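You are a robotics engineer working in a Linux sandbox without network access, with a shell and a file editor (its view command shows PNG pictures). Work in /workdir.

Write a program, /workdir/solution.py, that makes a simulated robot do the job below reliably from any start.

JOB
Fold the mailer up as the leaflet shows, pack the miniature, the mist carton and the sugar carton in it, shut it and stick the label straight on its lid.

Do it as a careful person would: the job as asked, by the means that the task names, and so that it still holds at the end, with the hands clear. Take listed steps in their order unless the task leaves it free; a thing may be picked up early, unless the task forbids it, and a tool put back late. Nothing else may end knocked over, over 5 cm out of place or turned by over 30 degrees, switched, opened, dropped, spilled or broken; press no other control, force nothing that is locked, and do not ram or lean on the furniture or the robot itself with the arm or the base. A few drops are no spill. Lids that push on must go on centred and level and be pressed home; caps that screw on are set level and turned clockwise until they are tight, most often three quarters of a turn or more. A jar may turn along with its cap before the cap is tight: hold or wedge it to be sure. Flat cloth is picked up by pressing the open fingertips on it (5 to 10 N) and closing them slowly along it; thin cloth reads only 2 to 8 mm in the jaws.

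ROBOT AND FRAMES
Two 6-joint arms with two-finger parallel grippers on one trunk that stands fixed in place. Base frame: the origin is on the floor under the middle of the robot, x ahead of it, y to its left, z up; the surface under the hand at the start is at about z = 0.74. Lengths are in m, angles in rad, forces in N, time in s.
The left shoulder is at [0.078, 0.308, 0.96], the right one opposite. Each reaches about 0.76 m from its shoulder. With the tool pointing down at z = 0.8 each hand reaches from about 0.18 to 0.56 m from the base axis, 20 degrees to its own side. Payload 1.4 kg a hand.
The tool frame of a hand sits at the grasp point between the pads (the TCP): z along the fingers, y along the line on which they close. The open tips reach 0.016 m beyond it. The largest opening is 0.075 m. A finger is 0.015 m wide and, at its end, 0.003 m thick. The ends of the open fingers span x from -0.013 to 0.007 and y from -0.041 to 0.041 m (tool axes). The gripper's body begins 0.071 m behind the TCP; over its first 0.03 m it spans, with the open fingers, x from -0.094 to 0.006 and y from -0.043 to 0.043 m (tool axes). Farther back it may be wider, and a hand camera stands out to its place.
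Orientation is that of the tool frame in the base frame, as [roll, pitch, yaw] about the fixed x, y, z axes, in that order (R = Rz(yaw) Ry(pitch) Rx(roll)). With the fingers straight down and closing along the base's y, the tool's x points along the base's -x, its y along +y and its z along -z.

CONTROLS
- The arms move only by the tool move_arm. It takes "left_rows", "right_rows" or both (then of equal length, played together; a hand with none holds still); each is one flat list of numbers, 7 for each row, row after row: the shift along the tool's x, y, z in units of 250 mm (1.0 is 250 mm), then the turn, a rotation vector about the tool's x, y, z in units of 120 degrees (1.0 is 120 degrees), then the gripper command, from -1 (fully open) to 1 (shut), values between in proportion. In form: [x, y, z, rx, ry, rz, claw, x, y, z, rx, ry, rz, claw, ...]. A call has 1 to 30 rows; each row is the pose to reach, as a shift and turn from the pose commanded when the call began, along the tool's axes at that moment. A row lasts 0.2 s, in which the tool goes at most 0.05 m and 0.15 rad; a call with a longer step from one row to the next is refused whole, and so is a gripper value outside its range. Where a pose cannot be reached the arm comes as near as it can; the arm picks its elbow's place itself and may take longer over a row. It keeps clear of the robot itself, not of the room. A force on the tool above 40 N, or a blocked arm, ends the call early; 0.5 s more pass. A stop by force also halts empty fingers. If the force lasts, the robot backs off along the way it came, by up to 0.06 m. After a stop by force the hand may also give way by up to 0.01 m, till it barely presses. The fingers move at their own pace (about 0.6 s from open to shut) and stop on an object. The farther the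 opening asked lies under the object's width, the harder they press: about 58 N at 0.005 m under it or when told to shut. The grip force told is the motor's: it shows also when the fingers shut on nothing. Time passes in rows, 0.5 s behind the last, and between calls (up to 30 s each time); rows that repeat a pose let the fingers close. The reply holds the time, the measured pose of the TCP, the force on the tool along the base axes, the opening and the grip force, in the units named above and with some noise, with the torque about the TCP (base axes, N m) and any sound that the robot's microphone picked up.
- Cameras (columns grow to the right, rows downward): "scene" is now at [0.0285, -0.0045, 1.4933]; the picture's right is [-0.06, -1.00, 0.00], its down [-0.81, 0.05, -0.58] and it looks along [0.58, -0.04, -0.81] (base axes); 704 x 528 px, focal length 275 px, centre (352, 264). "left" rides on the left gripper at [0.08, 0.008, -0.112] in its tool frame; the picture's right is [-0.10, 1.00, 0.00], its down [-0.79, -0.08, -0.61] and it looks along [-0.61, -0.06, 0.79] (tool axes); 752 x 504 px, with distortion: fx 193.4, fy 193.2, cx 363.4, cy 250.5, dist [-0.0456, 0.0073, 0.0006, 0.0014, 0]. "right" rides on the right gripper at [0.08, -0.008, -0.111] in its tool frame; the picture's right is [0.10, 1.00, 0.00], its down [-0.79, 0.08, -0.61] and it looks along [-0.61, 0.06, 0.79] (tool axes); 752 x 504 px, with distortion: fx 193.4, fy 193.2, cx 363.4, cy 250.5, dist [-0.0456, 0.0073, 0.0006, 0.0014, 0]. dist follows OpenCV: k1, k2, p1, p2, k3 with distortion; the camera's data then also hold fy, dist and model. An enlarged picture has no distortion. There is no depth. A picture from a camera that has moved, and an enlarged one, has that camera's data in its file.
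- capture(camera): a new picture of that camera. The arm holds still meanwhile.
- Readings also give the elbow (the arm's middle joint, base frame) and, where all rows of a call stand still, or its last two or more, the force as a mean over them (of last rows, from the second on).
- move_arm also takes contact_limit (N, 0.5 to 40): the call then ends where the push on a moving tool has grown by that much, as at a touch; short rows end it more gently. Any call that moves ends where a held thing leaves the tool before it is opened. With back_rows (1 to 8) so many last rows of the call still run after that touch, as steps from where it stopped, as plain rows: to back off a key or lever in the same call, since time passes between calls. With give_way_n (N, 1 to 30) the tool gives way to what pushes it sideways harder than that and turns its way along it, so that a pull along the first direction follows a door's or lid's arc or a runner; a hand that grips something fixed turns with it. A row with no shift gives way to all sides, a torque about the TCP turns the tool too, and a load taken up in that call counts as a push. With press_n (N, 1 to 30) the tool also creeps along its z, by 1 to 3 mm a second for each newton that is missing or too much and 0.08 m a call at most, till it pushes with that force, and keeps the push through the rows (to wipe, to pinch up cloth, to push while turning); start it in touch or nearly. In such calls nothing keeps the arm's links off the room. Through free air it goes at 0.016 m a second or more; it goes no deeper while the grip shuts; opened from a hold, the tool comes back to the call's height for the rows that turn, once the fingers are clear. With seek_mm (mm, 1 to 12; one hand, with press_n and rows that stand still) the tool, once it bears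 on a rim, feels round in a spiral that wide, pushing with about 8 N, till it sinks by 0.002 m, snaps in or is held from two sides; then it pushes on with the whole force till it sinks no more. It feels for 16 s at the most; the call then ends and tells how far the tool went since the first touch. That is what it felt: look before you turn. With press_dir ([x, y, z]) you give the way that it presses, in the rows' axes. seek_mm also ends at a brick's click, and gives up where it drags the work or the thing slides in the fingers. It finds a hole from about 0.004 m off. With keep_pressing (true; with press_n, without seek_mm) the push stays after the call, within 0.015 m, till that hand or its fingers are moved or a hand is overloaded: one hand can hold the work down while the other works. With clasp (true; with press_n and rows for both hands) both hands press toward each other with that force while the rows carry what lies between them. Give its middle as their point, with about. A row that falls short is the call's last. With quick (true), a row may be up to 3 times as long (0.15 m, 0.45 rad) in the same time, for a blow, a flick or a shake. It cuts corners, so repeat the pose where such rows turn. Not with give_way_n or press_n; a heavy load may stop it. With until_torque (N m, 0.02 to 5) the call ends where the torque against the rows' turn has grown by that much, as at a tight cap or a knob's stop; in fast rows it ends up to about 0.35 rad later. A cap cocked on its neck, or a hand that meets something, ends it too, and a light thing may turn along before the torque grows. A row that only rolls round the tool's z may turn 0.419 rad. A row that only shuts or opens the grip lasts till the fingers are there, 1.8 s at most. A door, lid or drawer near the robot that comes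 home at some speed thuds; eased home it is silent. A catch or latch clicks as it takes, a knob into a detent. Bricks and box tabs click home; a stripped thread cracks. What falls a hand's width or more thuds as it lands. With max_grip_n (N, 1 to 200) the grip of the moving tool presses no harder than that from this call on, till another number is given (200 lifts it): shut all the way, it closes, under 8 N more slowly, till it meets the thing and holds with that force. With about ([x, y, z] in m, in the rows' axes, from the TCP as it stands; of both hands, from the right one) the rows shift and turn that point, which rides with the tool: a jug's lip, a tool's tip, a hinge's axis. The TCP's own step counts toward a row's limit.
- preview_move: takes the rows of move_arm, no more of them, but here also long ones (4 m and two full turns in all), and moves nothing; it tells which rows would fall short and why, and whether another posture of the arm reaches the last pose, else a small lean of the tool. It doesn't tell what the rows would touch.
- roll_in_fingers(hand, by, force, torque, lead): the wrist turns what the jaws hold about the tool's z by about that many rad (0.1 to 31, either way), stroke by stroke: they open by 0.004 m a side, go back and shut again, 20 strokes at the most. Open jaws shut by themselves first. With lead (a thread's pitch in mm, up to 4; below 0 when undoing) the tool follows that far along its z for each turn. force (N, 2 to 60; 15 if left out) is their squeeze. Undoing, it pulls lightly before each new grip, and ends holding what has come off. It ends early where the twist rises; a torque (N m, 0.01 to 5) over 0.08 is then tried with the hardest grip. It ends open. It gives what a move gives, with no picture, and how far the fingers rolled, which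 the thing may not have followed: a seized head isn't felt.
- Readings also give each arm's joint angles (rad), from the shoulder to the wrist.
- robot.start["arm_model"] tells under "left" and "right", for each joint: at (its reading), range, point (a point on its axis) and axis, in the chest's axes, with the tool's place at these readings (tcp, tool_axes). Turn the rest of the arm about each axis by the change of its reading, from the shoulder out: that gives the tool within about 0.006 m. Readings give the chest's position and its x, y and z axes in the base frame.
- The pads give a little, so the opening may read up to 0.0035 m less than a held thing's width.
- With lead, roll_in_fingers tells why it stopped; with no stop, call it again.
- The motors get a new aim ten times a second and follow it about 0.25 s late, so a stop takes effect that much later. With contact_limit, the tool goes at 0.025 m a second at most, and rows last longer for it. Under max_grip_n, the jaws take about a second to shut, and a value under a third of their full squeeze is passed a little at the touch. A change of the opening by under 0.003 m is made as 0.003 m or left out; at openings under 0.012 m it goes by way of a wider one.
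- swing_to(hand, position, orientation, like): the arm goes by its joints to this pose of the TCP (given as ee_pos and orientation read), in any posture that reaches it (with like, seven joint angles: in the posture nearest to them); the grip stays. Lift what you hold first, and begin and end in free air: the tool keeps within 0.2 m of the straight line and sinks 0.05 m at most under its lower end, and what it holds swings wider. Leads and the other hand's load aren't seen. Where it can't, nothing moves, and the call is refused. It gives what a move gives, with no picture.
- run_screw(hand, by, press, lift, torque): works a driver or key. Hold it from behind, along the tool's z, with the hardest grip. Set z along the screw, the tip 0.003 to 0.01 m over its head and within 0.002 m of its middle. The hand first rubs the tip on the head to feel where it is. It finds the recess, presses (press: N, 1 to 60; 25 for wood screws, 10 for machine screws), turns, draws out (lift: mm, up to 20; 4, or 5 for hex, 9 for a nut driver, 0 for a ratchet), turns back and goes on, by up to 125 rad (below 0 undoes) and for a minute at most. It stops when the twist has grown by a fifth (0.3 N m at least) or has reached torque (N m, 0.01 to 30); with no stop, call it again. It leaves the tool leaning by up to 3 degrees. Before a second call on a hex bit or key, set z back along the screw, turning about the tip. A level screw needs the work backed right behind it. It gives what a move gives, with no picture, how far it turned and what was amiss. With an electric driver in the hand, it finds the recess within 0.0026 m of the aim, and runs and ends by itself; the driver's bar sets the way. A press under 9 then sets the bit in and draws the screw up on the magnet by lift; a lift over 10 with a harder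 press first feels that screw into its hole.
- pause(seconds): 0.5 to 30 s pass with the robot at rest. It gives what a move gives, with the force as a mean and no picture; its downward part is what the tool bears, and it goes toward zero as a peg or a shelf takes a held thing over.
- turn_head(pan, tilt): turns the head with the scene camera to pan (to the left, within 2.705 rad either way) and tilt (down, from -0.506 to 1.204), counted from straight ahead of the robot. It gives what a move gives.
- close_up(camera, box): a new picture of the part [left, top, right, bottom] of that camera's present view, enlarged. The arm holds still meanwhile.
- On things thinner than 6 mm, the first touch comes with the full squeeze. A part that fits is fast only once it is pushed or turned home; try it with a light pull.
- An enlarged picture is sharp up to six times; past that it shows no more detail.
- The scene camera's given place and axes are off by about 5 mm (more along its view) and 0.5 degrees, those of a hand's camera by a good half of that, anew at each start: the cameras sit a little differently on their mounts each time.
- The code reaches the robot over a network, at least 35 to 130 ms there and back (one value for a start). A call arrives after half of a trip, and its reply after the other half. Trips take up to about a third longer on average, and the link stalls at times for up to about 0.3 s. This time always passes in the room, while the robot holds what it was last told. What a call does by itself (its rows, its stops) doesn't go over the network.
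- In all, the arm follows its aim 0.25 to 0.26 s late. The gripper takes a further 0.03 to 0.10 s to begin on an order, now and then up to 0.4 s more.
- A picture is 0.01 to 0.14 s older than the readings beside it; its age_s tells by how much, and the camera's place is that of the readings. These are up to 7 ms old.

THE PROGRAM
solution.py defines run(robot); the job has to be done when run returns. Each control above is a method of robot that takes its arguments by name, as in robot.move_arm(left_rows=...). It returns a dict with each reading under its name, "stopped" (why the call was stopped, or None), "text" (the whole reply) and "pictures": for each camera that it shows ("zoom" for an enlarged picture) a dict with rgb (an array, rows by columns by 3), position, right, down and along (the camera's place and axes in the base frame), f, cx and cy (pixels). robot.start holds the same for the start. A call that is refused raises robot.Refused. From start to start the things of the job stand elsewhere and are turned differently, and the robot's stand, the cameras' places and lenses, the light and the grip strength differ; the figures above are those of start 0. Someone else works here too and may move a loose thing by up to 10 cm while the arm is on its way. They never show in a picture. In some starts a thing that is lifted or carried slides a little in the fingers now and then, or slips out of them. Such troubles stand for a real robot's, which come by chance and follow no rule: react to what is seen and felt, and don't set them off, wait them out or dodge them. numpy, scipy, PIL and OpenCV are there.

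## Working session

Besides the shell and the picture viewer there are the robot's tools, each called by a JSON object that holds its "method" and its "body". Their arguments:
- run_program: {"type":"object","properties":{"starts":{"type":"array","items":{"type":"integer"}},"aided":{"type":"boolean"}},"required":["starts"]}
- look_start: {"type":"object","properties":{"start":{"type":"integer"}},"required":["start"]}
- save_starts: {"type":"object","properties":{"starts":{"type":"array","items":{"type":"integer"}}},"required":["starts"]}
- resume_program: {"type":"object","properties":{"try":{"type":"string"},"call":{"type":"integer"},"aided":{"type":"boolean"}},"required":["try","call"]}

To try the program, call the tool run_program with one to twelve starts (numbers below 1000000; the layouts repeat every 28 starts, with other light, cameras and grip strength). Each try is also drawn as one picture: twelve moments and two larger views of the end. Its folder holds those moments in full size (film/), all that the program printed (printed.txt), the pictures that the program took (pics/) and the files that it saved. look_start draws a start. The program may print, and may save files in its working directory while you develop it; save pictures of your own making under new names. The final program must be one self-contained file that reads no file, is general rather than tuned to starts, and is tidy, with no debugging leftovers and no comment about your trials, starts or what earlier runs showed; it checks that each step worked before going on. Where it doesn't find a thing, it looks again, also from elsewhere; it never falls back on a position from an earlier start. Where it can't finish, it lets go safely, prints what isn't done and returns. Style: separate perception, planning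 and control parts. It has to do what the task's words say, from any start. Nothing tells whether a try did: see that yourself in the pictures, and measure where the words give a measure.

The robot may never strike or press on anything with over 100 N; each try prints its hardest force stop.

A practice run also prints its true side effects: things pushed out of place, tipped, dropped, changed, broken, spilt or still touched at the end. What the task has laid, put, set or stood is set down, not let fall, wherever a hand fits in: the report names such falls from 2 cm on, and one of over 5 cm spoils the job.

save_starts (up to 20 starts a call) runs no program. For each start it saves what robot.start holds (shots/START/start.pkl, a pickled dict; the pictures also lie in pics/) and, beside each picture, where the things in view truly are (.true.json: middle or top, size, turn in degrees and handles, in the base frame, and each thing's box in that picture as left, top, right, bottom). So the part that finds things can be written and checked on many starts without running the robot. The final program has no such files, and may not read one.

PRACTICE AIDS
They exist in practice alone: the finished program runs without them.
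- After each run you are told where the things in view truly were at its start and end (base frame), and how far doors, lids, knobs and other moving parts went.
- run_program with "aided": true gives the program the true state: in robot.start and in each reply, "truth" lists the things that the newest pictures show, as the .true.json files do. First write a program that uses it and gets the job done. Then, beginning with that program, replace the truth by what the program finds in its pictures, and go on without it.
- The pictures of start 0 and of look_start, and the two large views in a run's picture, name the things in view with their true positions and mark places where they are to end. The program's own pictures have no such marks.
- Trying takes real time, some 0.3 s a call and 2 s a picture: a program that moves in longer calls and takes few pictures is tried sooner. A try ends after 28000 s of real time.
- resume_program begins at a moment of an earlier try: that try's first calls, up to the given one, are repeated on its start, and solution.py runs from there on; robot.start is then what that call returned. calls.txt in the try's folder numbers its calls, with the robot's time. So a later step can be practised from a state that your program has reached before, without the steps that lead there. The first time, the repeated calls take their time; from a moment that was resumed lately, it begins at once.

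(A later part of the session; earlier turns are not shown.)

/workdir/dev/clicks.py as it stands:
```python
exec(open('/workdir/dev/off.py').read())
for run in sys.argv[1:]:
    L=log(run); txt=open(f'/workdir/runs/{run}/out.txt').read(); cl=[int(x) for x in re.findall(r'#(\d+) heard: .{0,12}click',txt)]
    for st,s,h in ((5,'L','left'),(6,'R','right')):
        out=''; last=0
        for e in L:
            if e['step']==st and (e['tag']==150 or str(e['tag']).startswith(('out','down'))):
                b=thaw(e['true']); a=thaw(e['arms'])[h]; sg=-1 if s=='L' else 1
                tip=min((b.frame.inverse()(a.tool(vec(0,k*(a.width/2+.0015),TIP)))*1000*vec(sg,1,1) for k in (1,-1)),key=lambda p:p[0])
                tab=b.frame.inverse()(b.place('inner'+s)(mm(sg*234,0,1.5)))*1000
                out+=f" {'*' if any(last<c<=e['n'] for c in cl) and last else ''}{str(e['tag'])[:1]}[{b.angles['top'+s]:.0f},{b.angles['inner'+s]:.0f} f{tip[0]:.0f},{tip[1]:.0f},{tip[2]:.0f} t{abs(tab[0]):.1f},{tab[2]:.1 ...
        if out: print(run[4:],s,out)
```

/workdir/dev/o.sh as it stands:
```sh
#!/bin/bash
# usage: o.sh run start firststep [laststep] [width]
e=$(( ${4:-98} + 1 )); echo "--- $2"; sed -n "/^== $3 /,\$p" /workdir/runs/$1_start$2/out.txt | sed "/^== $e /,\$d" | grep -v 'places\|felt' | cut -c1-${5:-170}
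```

```bash
cd /workdir && dev/o.sh 080 59 5 5 150 | sed -n '51,75p'; dev/o.sh 080 15 5 7 170 | head -75
```

```text
 702 lid back L(e -1,-3,-0 L -2,3,-4 w0) Lid=-53 
 706 obs Lid=-29 
 711 raised R(e -2,-2,0 L 1,-2,3 w2) B=65 |1,3,4 t28
 718 obs B=93 oL=11 tL=6 iL=6  moved 4,-2,3
 721 90 L(e -2,1,3 L -2,-0,-3 w58) oL=83 beR=95 oR=0 |3,-7,3
 724 150 L(e 4,-3,1 L 2,0,-2 w39) feL=92 beL=99 oL=91 tL=55 iL=102 |3,-7,3
 727 out 15 L(e 8,6,3 L 13,-1,2 w34) R(e 2,-10,-10 L 8,-2,-18 w2) beL=90 tL=59 iL=121 beR=91 
 730 down L(e 12,4,-2 L 14,-0,-13 w34) R(e 2,-10,-10 L 8,-1,-18 w2) 
 735 out 16 L(e 10,9,2 L 14,-2,5 w34) R(e 2,-10,-9 L 8,-2,-18 w2) 
 738 down L(e 13,6,-3 L 15,-1,-13 w34) R(e 2,-9,-9 L 8,-1,-18 w2) 
 743 out 16 L(e 11,9,0 L 14,-2,7 w34) R(e 2,-10,-10 L 8,-2,-17 w2) tL=61 |-3,1,-1
 746 down L(e 14,6,-5 L 15,-1,-12 w34) R(e 1,-10,-9 L 8,-1,-18 w2) iL=118 beR=88 |-3,0,-1
 751 out 17 L(e 16,11,3 L 14,-2,6 w34) R(e -2,-10,-9 L 9,-1,-18 w2) |-9,3,-2 t3
 754 down L(e 20,7,-8 L 16,-2,-12 w34) R(e -3,-10,-10 L 9,-1,-19 w2) |-9,3,-2
 759 out 17 L(e 18,10,2 L 14,-2,6 w34) R(e -3,-10,-10 L 10,-2,-17 w2) |-10,3,-2 t3
 762 down L(e 22,6,-8 L 15,-2,-12 w34) R(e -5,-10,-10 L 10,-0,-19 w2) beR=86 |-11,3,-2
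 767 out 18 L(e 20,9,1 L 15,-2,7 w34) R(e -4,-10,-11 L 10,-2,-17 w2) |-12,4,-3 t3
 770 down L(e 24,5,-10 L 16,-2,-12 w34) R(e -6,-10,-10 L 10,-1,-19 w2) |-12,3,-3
the back and left walls: a side wall does not click home
 783 SEARCH
 785 SEARCH
 787 obs F=81 feL=86 oL=74 tL=38 iL=78 |26,-20,24 feL~74 oL~15 tL~0 iL~0 beR~72 moved -23,37,-29 MIS 0.33
 788 park |26,-20,24
 791 park B=45 feL=82 |22,-16,22 t19
 794 SEARCH
--- 15
== 5 the back and left walls state417 t=462
#421 take miniature lean 0 [-1. -4.  0.]
#447 aside miniature [0.455 0.37  0.74 ] 180
 455 obs F=91 
 464 turned R(e -1,0,1 L 0,-1,1 w2) B=58 beR=90 |-0,-0,0 t2
 468 rest 29.4 R(e 0,-1,-0 L -0,-0,-0 w14) B=27 
 473 turned R(e -1,-0,1 L 0,-2,2 w2) B=84 
 477 rest 45.84 R(e -1,-1,-1 L 0,-0,0 w14) B=42 
 482 turned R(e -1,1,2 L 0,-2,4 w2) B=86 
 489 obs F=87 
 494 lid back L(e -2,-5,0 L -1,3,-3 w0) Lid=-46 Fl=-3 
 498 obs Lid=-24 
 503 raised R(e 0,-2,-1 L 0,-2,3 w2) B=61 |-0,0,2 t26
 510 obs B=88 oL=11 tL=7 iL=6 
 513 90 L(e -4,1,3 L -1,-0,-2 w58) oL=86 beR=95 |2,-5,3
 516 150 L(e 5,-4,0 L 2,0,-1 w39) beL=94 oL=90 tL=98 iL=57 |2,-5,3
 519 out 15 L(e 3,10,10 L 14,-1,0 w34) R(e 6,-10,-10 L 8,-1,-18 w2) beL=89 iL=66 beR=88 |-5,4,-3
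 522 down L(e 4,6,7 L 14,1,-16 w34) R(e 5,-10,-10 L 8,-1,-18 w2) |-5,4,-3
 527 out 16 L(e 15,10,8 L 14,-1,3 w34) R(e 5,-10,-10 L 8,-1,-18 w2) tL=70 iL=110 |-6,4,-3
 530 down L(e 18,-0,-11 L 15,-1,-10 w34) R(e 5,-10,-10 L 8,-1,-18 w2) tL=80 iL=100 |-6,4,-3
 535 out 16 L(e 22,3,-2 L 13,-1,6 w34) R(e -0,-11,-10 L 9,-2,-17 w2) oR=3 |-14,5,-4 t3
 538 down L(e 26,-2,-11 L 14,-1,-10 w34) R(e -2,-10,-10 L 9,0,-20 w2) |-15,4,-3
 543 out 17 L(e 26,4,-2 L 13,-1,7 w34) R(e -3,-10,-10 L 10,-1,-17 w2) |-17,5,-4 t3
 546 down L(e 30,-2,-13 L 15,-2,-10 w34) R(e -4,-11,-10 L 10,1,-20 w2) beR=84 |-18,5,-4
 551 out 17 L(e 29,3,-1 L 13,-1,6 w34) R(e -5,-11,-10 L 10,-1,-18 w2) |-20,7,-5 t4
 554 down L(e 34,-6,-16 L 15,-1,-9 w34) R(e -7,-11,-10 L 10,2,-22 w2) feR=88 |-22,5,-4
 559 out 18 L(e 32,2,-2 L 13,-1,8 w34) R(e -6,-11,-10 L 11,-1,-18 w2) |-22,8,-6 t4
 562 down L(e 36,-5,-15 L 16,-1,-11 w34) R(e -8,-11,-10 L 11,1,-20 w2) beR=81 |-23,7,-6
the back and left walls: a side wall does not click home
 575 obs feL~100 oL~15 tL~0 iL~0 beR~97 moved -20,10,-8 MIS 0.09
 582 obs Lid~-24 oL~96
== 6 the right wall state582 t=632
 585 obs feL~102 tL~0 iL~0
 588 obs feL~102 iL~0
#600 slid 11/11 to [0.415 0.1  ] -90
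 601 park feR=91 beR=91 oR=-0 |20,7,-2
 604 park |20,7,-2
 607 obs tL~1 moved 21,8,-2
 610 obs beL~100 tL~1 iL~0
 619 raised L(e 1,-3,-2 L 0,-1,4 w9) 
 626 obs oR=12 tR=7 iR=6  tL~1 iL~0
 629 90 R(e -2,-1,1 L -1,0,-1 w58) oR=85 
 632 150 R(e 5,-4,-1 L 1,1,-2 w39) oR=90 tR=99 iR=54 
 635 out 15 R(e 3,-3,6 L 15,2,2 w34) L(e -2,-4,-2 L 8,1,-12 w9) iR=65 |8,-1,-1
 638 down R(e 6,-9,-0 L 15,2,-14 w34) L(e -4,-4,-2 L 8,1,-13 w9) tR=96 |9,-1,-2
 643 out 16 R(e 18,-2,8 L 13,1,3 w34) L(e -4,-4,-2 L 9,1,-12 w9) tR=70 iR=110 |10,-1,-1
#645 heard: click
 646 down R(e 21,-8,-10 L 15,-0,-11 w34) L(e -5,-4,-3 L 9,1,-12 w9) tR=80 iR=100 |11,-2,-2
 655 park tL=83 iL=98 |11,-1,-2
 664 park F=89 |5,-2,-2
 667 obs tL~18 oR~89
== 7 packing the miniature state667 t=720
 670 obs beL~106 tL~18 iL~0
 673 obs beL~106 tL~18 iL~0
#683 slid 8/8 to [ 0.403 -0.   ] -90
 684 park |-14,18,4
 687 park |-14,18,4
 690 obs moved -13,20,4
 693 obs tL~17 iL~0
 696 obs iL~0
#706 slid 5/5 to [ 0.403 -0.   ] -90
 707 park |-14,18,4
 710 park |-14,18,4
 713 obs moved -13,19,4
#717 take miniature lean 0 [ 1. -4.  0.]
 734 over L(e -1,-4,-2 L -0,0,-0 w48) 
 745 open L(e 1,-3,-4 L 0,-0,0 w54) 
 750 park |0,-3,-1
```

```bash
cd /workdir && grep -c 'heard: click' runs/0{76,80}_start*/out.txt | sed 's/runs.//; s/.out.txt//' | tr '\n' ' '; echo; python3 dev/clicks.py 080_start15 | cut -c1-520; grep -i -n 'click' runs/080_start15/calls.txt | head -3; for d in runs/0{76,80}_start*; do echo -n "${d:14}:"; awk '/^== 5 /{s="L"} /^== 6 /{s="R"} / out 1/{n[s]++} END{printf "%d,%d ", n["L"], n["R"]}' $d/out.txt; done; echo; dev/o.sh 080 74 13 13 150
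```

```text
076_start10:2 076_start17:2 076_start2:2 076_start31:2 076_start33:2 076_start34:2 076_start37:2 076_start39:0 076_start40:2 076_start43:2 076_start7:2 076_start8:0 080_start10:2 080_start131:2 080_start15:1 080_start39:2 080_start58:2 080_start59:0 080_start62:2 080_start72:2 080_start74:2 080_start8:2 080_start85:2 080_start9:2 
start15 L  1[98,57 f65,10,28 t58.9,6.7] o[96,66 f81,7,34 t66.0,4.8] d[96,66 f82,3,29 t66.3,4.7] o[70,110 f92,6,32 t86.9,4.3] d[80,100 f94,-4,10 t87.0,3.1] o[80,100 f91,-3,21 t87.0,3.1] d[81,100 f94,-6,9 t87.0,3.1] o[81,100 f92,-3,21 t87.0,3.0] d[81,100 f94,-8,7 t87.0,3.0] o[81,99 f91,-7,22 t86.8,3.0] d[81,99 f94,-13,4 t87.0,3.0] o[81,99 f92,-11,21 t87.0,3.0] d[81,99 f94,-17,4 t87.0,3.0]
start15 R  1[99,54 f62,4,27 t56.9,7.5] o[97,65 f77,4,30 t65.9,4.8] d[96,66 f79,-0,22 t66.3,4.7] o[70,110 f91,5,32 t86.8,4.3] *d[80,100 f93,2,11 t86.9,3.1]
10:3,2 17:2,2 2:3,2 31:3,2 33:2,2 34:2,2 37:2,2 39:0,0 40:4,2 43:1,2 7:2,2 8:0,0 10:3,2 131:1,2 15:6,2 39:2,2 58:2,2 59:12,0 62:2,1 72:2,2 74:2,2 8:1,2 85:3,2 9:2,2 
--- 74
== 13 shutting the lid state926 t=1010
 940 side top 7 L(e -0,3,1 L -1,0,-8 w30) 
 943 side top 13 L(e -0,-0,-0 L -2,1,-13 w30) tL=84 iL=95 
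 946 side top 20 L(e 1,0,-4 L -1,1,-20 w30) tL=95 iL=84 
   lag/extra  -2/-0.0 1/0.2 -6/-0.3 0/-0.0 -3/-1.0 -1/-1.0 3/-0.7 6/-0.9 8/-1.0 8/-1.0 13/-0.1 12/0.1 11/0.0 15/-1.0 16/-1.0 16/-1.0
 984 tucked R(e -6,26,15 L -0,2,-1 w73) Lid=19 Fl=68 |-8,12,9 t2
shutting the lid: the flap does not go in
 995 obs Fl~48
 1002 SEARCH
 1004 SEARCH
 1006 obs |1,-3,-1 MIS 0.20
 1007 obs Lid~22 Fl~13
== 13 shutting the lid state1007 t=1064
 1010 obs Fl~13
 1021 side top 7 L(e -1,1,0 L 1,-0,-6 w30) 
 1024 side top 13 L(e 0,-1,-2 L 0,0,-13 w30) 
 1027 side top 20 L(e 0,-5,-5 L 2,-0,-19 w30) 
 1028 obs Fl~13
   lag/extra  1/-0.3 -8/-1.0 -4/-1.0 -4/-1.0 -4/-1.0 -4/-1.0 -2/-1.0 3/-0.7 4/0.1 5/1.5 0/1.1
 1055 tucked R(e 4,3,0 L -1,5,-3 w73) Lid=58 Fl=115 
 1058 astride R(e -1,12,4 L -0,1,-6 w53) wL=106 |-4,8,5
 1061 67 R(e -0,13,1 L -0,-2,-6 w66) Fl=109 |-4,8,5
   lag/extra  -2/-1.0 -2/-1.0 -1/-1.0
 1074 home R(e 1,8,-7 L -0,-2,-17 w69) Lid=92 Fl=88 |-4,8,5
 1077 park wL=100 |-4,8,5
 1080 park |-4,8,5
 1083 obs |1,3,-1 moved -5,6,5
```

```bash
cd /workdir; wc -l src/*; ls; ls dev
```

```text
   232 src/00_head.py
   166 src/05_model.py
   153 src/10_see.py
    97 src/12_things.py
   133 src/14_mailer.py
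   224 src/20_poses.py
   240 src/22_plan.py
   206 src/30_rig.py
   142 src/32_hand.py
   320 src/40_fold.py
   153 src/42_cartons.py
   313 src/60_job.py
  2379 total
__pycache__
dev
pics
runs
shots
solution.py
src
start0
all.py
base.py
chk.py
clicks.py
close1.py
dbg.py
dry.py
e1.py
e10.py
e11.py
e12.py
e13.py
e14.py
e2.py
e3.py
e4.py
e5.py
e6.py
e7.py
e8.py
e9.py
ed.py
f1.py
f2.py
f3.py
f4.py
f5.py
f6.py
f7.py
g1.py
g2.py
g3.py
g4.py
g5.py
geom.py
h1.py
h2.py
h3.py
h4.py
h5.py
kin.py
light.py
mk.sh
mont.py
o.sh
off.py
p13.py
pt.py
scan.py
see.py
show.sh
spheres.pkl
```

```bash
cd /workdir; cat src/40_fold*
```

```text
# ----------------------------------------------------------------------------------------------
# Control: the motions of folding
# ----------------------------------------------------------------------------------------------

RAISED = 22.   # from this angle on, a finger surely gets under a panel


def lift_edge(hand, panel, ear):
    """Bend a flat ear up a little by the friction of a fingertip on its edge, so that a finger gets under it; gives its angle."""
    start, ear = panel.at(0, -0.4, press=0, clear=7), ear + hand.side
    for squeeze in (7., 8.5, 8.5):
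        if hand.job.box.angles[ear] >= RAISED:
            break
        hand.reach(start.shifted(0.025 * UP))
        hand.feel(start)
        edge = [panel.at(0, -0.4, force, 0) for force in (0, 1, squeeze)]
        hand.go(start, *(aim.pushing(aim.push - 2 * UP) for aim in edge), speed=0.02)
        hand.job.note('edge', hand)
        hand.follow([panel.at(angle, -0.4, squeeze) for angle in steps(0, 36, 9)], 5, speed=0.02)
        hand.job.note('lifted', hand)
        slipped = np.linalg.norm(hand.lag[:2]) > 0.015
        hand.go(panel.at(36, -0.4, press=0), panel.at(36, 0, press=0, clear=25), speed=0.04)
        if not slipped:
            break
        hand.job.observe([ear])
    return hand.job.box.angles[ear]


def swing_over(hand, panel, first, last, most):
    """Get a finger behind a panel that stands at an angle, swing it over its crease and let it spring back."""
    depth = panel.depth(first)
    hand.reach(panel.at(first, depth, press=0, clear=15, up=12))
    hand.go(panel.at(first, depth, press=0, clear=15), speed=0.06)
    hand.settle()
    hand.go(panel.at(first, depth, press=0), panel.at(first, depth, 3), speed=0.04)
    hand.job.note('behind', hand)
    hand.follow([panel.at(angle, np.interp(angle, (first, first + 40), (depth, 14)), np.interp(angle, (20, 60), (3, 0)))
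                 for angle in steps(first, last, 12)], most)
    hand.job.note('over', hand)
    hand.wait(6)
    hand.go(*(panel.at(angle, 14, press=0) for angle in steps(last, 70, 12)), speed=0.08)
    hand.go(hand.aim.shifted((10 * panel.way + 45 * UP) / 1000))
    hand.park()


def fold_back_ear(hand, holder):
    holder.press(fingertip((35, 76), (20, 0)), 22)
    angle = lift_edge(hand, BACK_EAR_EDGE, 'back ear')
    swing_over(hand, BACK_EAR, max(angle - 12, 12), 165, 6)
    holder.lift_off()


def tilt_front_wall(hand):
    """Raise the wall a little by its ear."""
    width = np.interp(lift_edge(hand, FRONT_EAR_EDGE, 'front ear'), (25, 45), (30, 50))
    hand.job.note('ear set', hand)
    hand.reach(under_front_ear(150, 30, width))
    hand.feel(under_front_ear(150, 1.1, width))
    hand.go(under_front_ear(142, 3.3, width), under_front_ear(120, 4, width), speed=0.04)
    hand.job.note('under', hand)
    if np.linalg.norm(hand.lag) > 0.009:
        raise Trouble('the finger does not get under the ear')
    clamp = pose(on('front earR', (108, -80, 1.5), **{'front earR': 35}), (55, 0))
    hand.go(clamp.opened(12), clamp, clamp, speed=0.05)
    hand.go(*(clamp.carried(turning('front', 0, a)) for a in steps(0, 33, 6)), speed=0.05)
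    hand.job.note('33', hand)
    hand.wait(3)
    loose = clamp.carried(turning('front', 0, 15)).opened(30)
    hand.go(clamp.carried(turning('front', 0, 15)), loose, loose.shifted(mm(45, 0, 35)), speed=0.08)
    hand.job.note('wall set', hand)


def fold_front_wall(hand, holder):
    holder.press(fingertip((45, 20), (22, 0)), 22)
    angle = hand.job.box.angles['front']
    if angle < RAISED:
        tilt_front_wall(hand)
    swing_over(hand, FRONT_WALL, max(angle - 12, 12), 155, 10)
    holder.lift_off()


def fold_front_ear(hand, holder):
    holder.press(fingertip((140, 0), (5, 0)), 15)
    hand.reach(on_front_ear(0, 44, 55, 85))
    hand.go(on_front_ear(0, 44, 0, 85))
    hand.go(on_front_ear(0, 10, 0, 87), on_front_ear(20), speed=0.06)
    hand.go(*(on_front_ear(a) for a in steps(20, 162, 10)), speed=0.1)
    hand.job.note('162', hand)
    hand.wait(8)
    hand.go(*(on_front_ear(a) for a in steps(162, 90, 15)), on_front_ear(90, 25), on_front_ear(90, 25, 55))
    hand.park()
    holder.lift_off()


def raise_back_wall(hand, holder):
    """Turn the wall up by its ear, in strokes; the hand ends holding it there and pressing the mailer down."""
    holder.hover(on_front_wall(90, 44, y=-50))
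    holder.go(on_front_wall(width=44, y=-50))
    holder.go(on_front_wall(width=10), on_front_wall(), on_front_wall(), on_front_wall(down=12), speed=0.05)
    hand.job.observe(front=90)
    hand.reach(on_back_ear(0, 0, 30, 40))
    hand.go(on_back_ear(0, 0, 30))
    wall = 0
    for turn in (60, 58, None):
        hand.go(on_back_ear(wall, 0, 12), on_back_ear(wall, 0), on_back_ear(wall, 0), speed=0.05)
        hand.go(*(on_back_ear(wall + a, a) for a in steps(0, turn or 91 - wall, 6)), speed=0.08)
        hand.job.note('turned', hand)
        if turn:
            hand.wait(4)
            rest = 0.6 * (wall + turn - 11)
            hand.go(*(on_back_ear(wall + a, a) for a in steps(turn, rest - wall, 8)), on_back_ear(rest, rest - wall, 14), on_back_ear(rest, 0, 14))
            wall = rest
            hand.job.note(f'rest {rest}', hand)
    hand.go(hand.aim.pushing(-20 * UP), speed=0.04)
    holder.go(on_front_wall(), on_front_wall(width=40), speed=0.06)
    holder.go(on_front_wall(90, 40))


def bend_lid_back(hand):
    hand.reach(against_lid(0, 30))
    hand.go(against_lid(0, 4), *(against_lid(a) for a in steps(0, -50, 8)), speed=0.08)
    hand.job.note('lid back', hand)
    hand.wait(3)
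    hand.go(*(against_lid(a, 5) for a in steps(-50, -10, 10)), against_lid(0, 25))


def get_under_side(hand, holder, lift):
    """The holder tips the mailer up while the fingers go under the side's flat strip."""
    held = holder.aim
    hand.reach(under_side(255, 50))
    holder.go(held.eased, held.eased.shifted(lift / 1000 * UP), speed=0.06)
    hand.job.note('raised', holder)
    hand.go(under_side(255, 8))
    hand.go(under_side(215, 8), under_side(212, 30), speed=0.05)
    holder.go(held.eased, held, speed=0.06)


def roll_side(hand, holder):
    """Raise the outer wall and roll the inner one over the ears; push its foot out and draw it down till its tab clicks."""
    hand.go(*(behind_side(a) for a in steps(15, 90, 8)), speed=0.08)
    hand.job.note('90', hand)
    hand.go(*(over_side(a) for a in steps(0, 150, 15)), speed=0.05)
    hand.job.note(150, hand)
    clicks, hand.rig.brace = hand.clicks, holder.name
    for force in (15, 16, 16, 17, 17, 18):
        hand.go(inside_side(25, force, 10 - force), speed=0.03)
        hand.job.note(f'out {force}', hand, holder)
        hand.go(inside_side(22, force, force - 4), speed=0.03)
        hand.job.note('down', hand, holder)
        hand.go(inside_side(22, 3), speed=0.03)
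        if hand.clicks > clicks:
            hand.go(inside_side(22, 0), speed=0.03)
            hand.rig.brace = None
            return
    raise Trouble('a side wall does not click home')


def leave_side(hand):
    hand.go(astride_side(20, 36, y=-10), speed=0.06)
    hand.go(astride_side(20, 90, y=-25))
    hand.park()


def fold_first_side(hand, holder):
    raise_back_wall(holder, hand)
    hand.job.observe(back=90)
    bend_lid_back(hand)
    hand.job.observe(lid=-25)
    get_under_side(hand, holder, 42)
    hand.job.observe(outerL=15)
    roll_side(hand, holder)
    loose = holder.aim.eased.opened(16)
    holder.go(holder.aim.eased, loose, speed=0.05)
    holder.go(loose.shifted(mm(0, -40, 60)))
    hand.job.box = hand.job.box.folded(outerL=90, topL=90, innerL=90)
    holder.park()
    leave_side(hand)


def fold_second_side(hand, holder):
    holder.hover(astride_side(24, 90, y=-25))
    holder.go(astride_side(24, 36, y=-15))
    holder.go(astride_side(0, 36, y=-15), astride_side(0, 36, y=-15), astride_side(0, 36, -10 * UP, y=-15), speed=0.05, max_grip_n=200)
    get_under_side(hand, holder, 35)
    hand.job.observe(outerR=15)
    roll_side(hand, holder)
    hand.job.box = hand.job.box.folded(outerR=90, topR=90, innerR=90)
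    leave_side(hand)
    holder.go(holder.aim.eased, speed=0.06)
    leave_side(holder)


def grip_box(hand):
    hand.hover(on_box_front(30, 45))
    hand.go(on_box_front(30))
    hand.go(on_box_front(10), on_box_front(), on_box_front(), on_box_front(down=10), speed=0.06, max_grip_n=200)
    hand.job.observe()


def release_box(hand):
    hand.go(on_box_front(), on_box_front(24), speed=0.06)
    hand.go(on_box_front(24, 45))


def fold_wing(hand, holder):
    grip_box(holder)
    lid = hand.job.box.angles['lid']
    start = behind_wing(0, lid, 12, 0)
    hand.reach(start.shifted(mm(45, 0, 40)))
    hand.go(start)
    hand.go(*(behind_wing(a, np.interp(a, (0, 45), (lid, -8))) for a in steps(0, 172, 10)), speed=0.07)
    hand.job.note(172, hand)
    hand.wait(4)
    hand.go(*(behind_wing(a, -12, 4, 0) for a in steps(172, 80, 15)), speed=0.08)
    hand.go(hand.aim.shifted(mm(50, 0, 20)))
    hand.job.box = hand.job.box.folded(**{'wing' + hand.side: 100})
    hand.park()
    release_box(holder)


def fold_flap(hand, holder):
    grip_box(holder)
    lid = hand.job.box.angles['lid']
    hand.reach(on_flap(0, lid, 60, 60, -lid))
    hand.go(on_flap(0, lid, 60, 0, -lid))
    hand.go(on_flap(10, -10, 30), on_flap(10, -10), on_flap(10, -10), speed=0.06)
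    hand.go(*(on_flap(a, np.interp(a, (10, 100), (-10, -28))) for a in steps(10, 100, 8)), speed=0.08)
    hand.job.note('folded', hand)
    hand.wait(4)
    hand.go(*(on_flap(a, -22) for a in steps(100, 58, 10)), on_flap(58, -22, 40), on_flap(58, -22, 40, 60))
    hand.job.box = hand.job.box.folded(flap=55)
    hand.park()
    release_box(holder)


def hold_by_side(hand):
    """Hold the box down by the top of its side wall, out of the way of the lid's wing."""
    for x in (86.5, 83.5, 80.5):
        hand.hover(on_side_top(x, 30))
        hand.go(on_side_top(x, 6), speed=0.06)
        hand.settle()
        hand.go(on_side_top(x, 0, 3), speed=0.04)
        for force in (7, 13, 20):
            hand.go(on_side_top(x, 0, force), speed=0.04)
            hand.job.note(f'side top {force}', hand)
            if hand.lag[2] > 0.014:
                break
        else:
            hand.rig.brace = hand.name
            return
        hand.go(on_side_top(x + 30, 0, force), on_side_top(x + 30), on_side_top(x + 30, 30), speed=0.06)
    raise Trouble('the fingers slip off the side wall')


def shut_lid(hand, holder):
    """Push the flap in while the lid comes down, so that it goes behind the front wall; then press the lid home."""
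    hold_by_side(holder)
    hand.job.observe()
    lid, flap = hand.job.box.angles['lid'], hand.job.box.angles['flap']
    start = over_flap(lid, flap, 12)
    hand.reach(start.shifted(mm(30, 0, 40)))
    hand.go(start)
    way = [(max(lid, a), b) for a, b in ((lid, flap), (0, 68), (15, 80), (25, 95), (28, 106)) if b >= flap]
    way += [(a, 115) for a in np.linspace(np.clip(lid, 30, 40), 62, 5)]
    hand.follow([over_flap(a, b) for a, b in way], 4)
    hand.job.note('tucked', hand)
    if np.linalg.norm(hand.lag) > 0.018:
        raise Trouble('the flap does not go in')
    hand.go(over_flap(62, 115, width=52), on_lid(63, 22, 54, 5, 2.5), speed=0.04)
    hand.job.note('astride', hand)
    hand.go(on_lid(64, 12, 57, 6), on_lid(67, 5, 66, 6), speed=0.04)
    hand.job.note('67', hand)
    holder.lift_off()
    holder.go(on_side_top(120, 30), speed=0.06)
    hand.follow([on_lid(lid, 5, 68, 7) for lid in (76, 83, 90)], 5)
    hand.go(on_lid(90, 5, 68, 12), on_lid(90, 5, 68, 18), speed=0.04)
    hand.job.note('home', hand)
    hand.lift_off()


def move_by_wall(job, target):
    """Take the open box by its front wall and draw it toward another place."""
    def reaches():
        path = slide_path(job.box, target, job.table)
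        return path, [stroke_length(hand.arm.model, on_box_front().of(hand.name), path, job.table) for hand in job.hands]

    index = int(np.argmax(reaches()[1]))
    hand = job.hands[index]
    grip_box(hand)
    path, lengths = reaches()
    count = max(int(lengths[index]), 1)
    hand.within(Frame()).go(*(on_box_front(down=1).of(hand.name).carried(path[k]) for k in range(count)), speed=0.06)
    job.box = Mailer(path[count - 1], job.box.angles)
    job.note(f'drawn {count}/{len(path.p)} to {job.box.frame.p[:2].round(3)} {job.box.frame.yaw:.0f}')
    release_box(hand)


def slide(job, target):
    """Drag the mailer toward another place with both hands pressing on it."""
    here, path = job.box.frame, slide_path(job.box, target, job.table)
    grip, count = slide_grip({hand: job.obstacles(hand) for hand in HANDS}, touches(job.box), path)
    for hand in job.hands:
        hand.hover(grip[hand.name].of(hand.name).shifted(0.02 * UP))
    if np.linalg.norm(job.box.frame.p - here.p) < 0.008:
        plans = {}
        for hand, touch in grip.items():
            aims = [touch.carried(path[k]) for k in range(count)]
            drags = [DRAG * (b.tips - a.tips) / max(np.linalg.norm(b.tips - a.tips), 0.003) for a, b in zip(aims, aims[1:])]
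            plans[hand] = [aims[0].shifted(0.006 * UP), aims[0], aims[0].pushing(-WEIGHT * UP), aims[0].pushing(drags[0] - WEIGHT * UP)]
            plans[hand] += [aim.pushing(drag - WEIGHT * UP) for aim, drag in zip(aims[1:], drags)]
        job.rig.move(0.04, **{hand: plan[:3] for hand, plan in plans.items()})
        job.rig.move(0.025, **{hand: plan[3:] for hand, plan in plans.items()})
        arms = job.rig.arms
        for _ in range(2):
            job.rig.move(0.025, **{hand: [arm.aim.pushing(arm.aim.push + np.clip(arm.lacking, -2, 2) * (1, 1, 0))] for hand, arm in arms.items()})
        job.box = Mailer(path[count - 1], job.box.angles)
        job.rig.move(0.06, **{hand: [arm.aim.pushing(-WEIGHT * UP), arm.aim.eased, arm.aim.eased.shifted(0.025 * UP)] for hand, arm in arms.items()})
        job.note(f'slid {count}/{len(path.p)} to {job.box.frame.p[:2].round(3)} {job.box.frame.yaw:.0f}')
```

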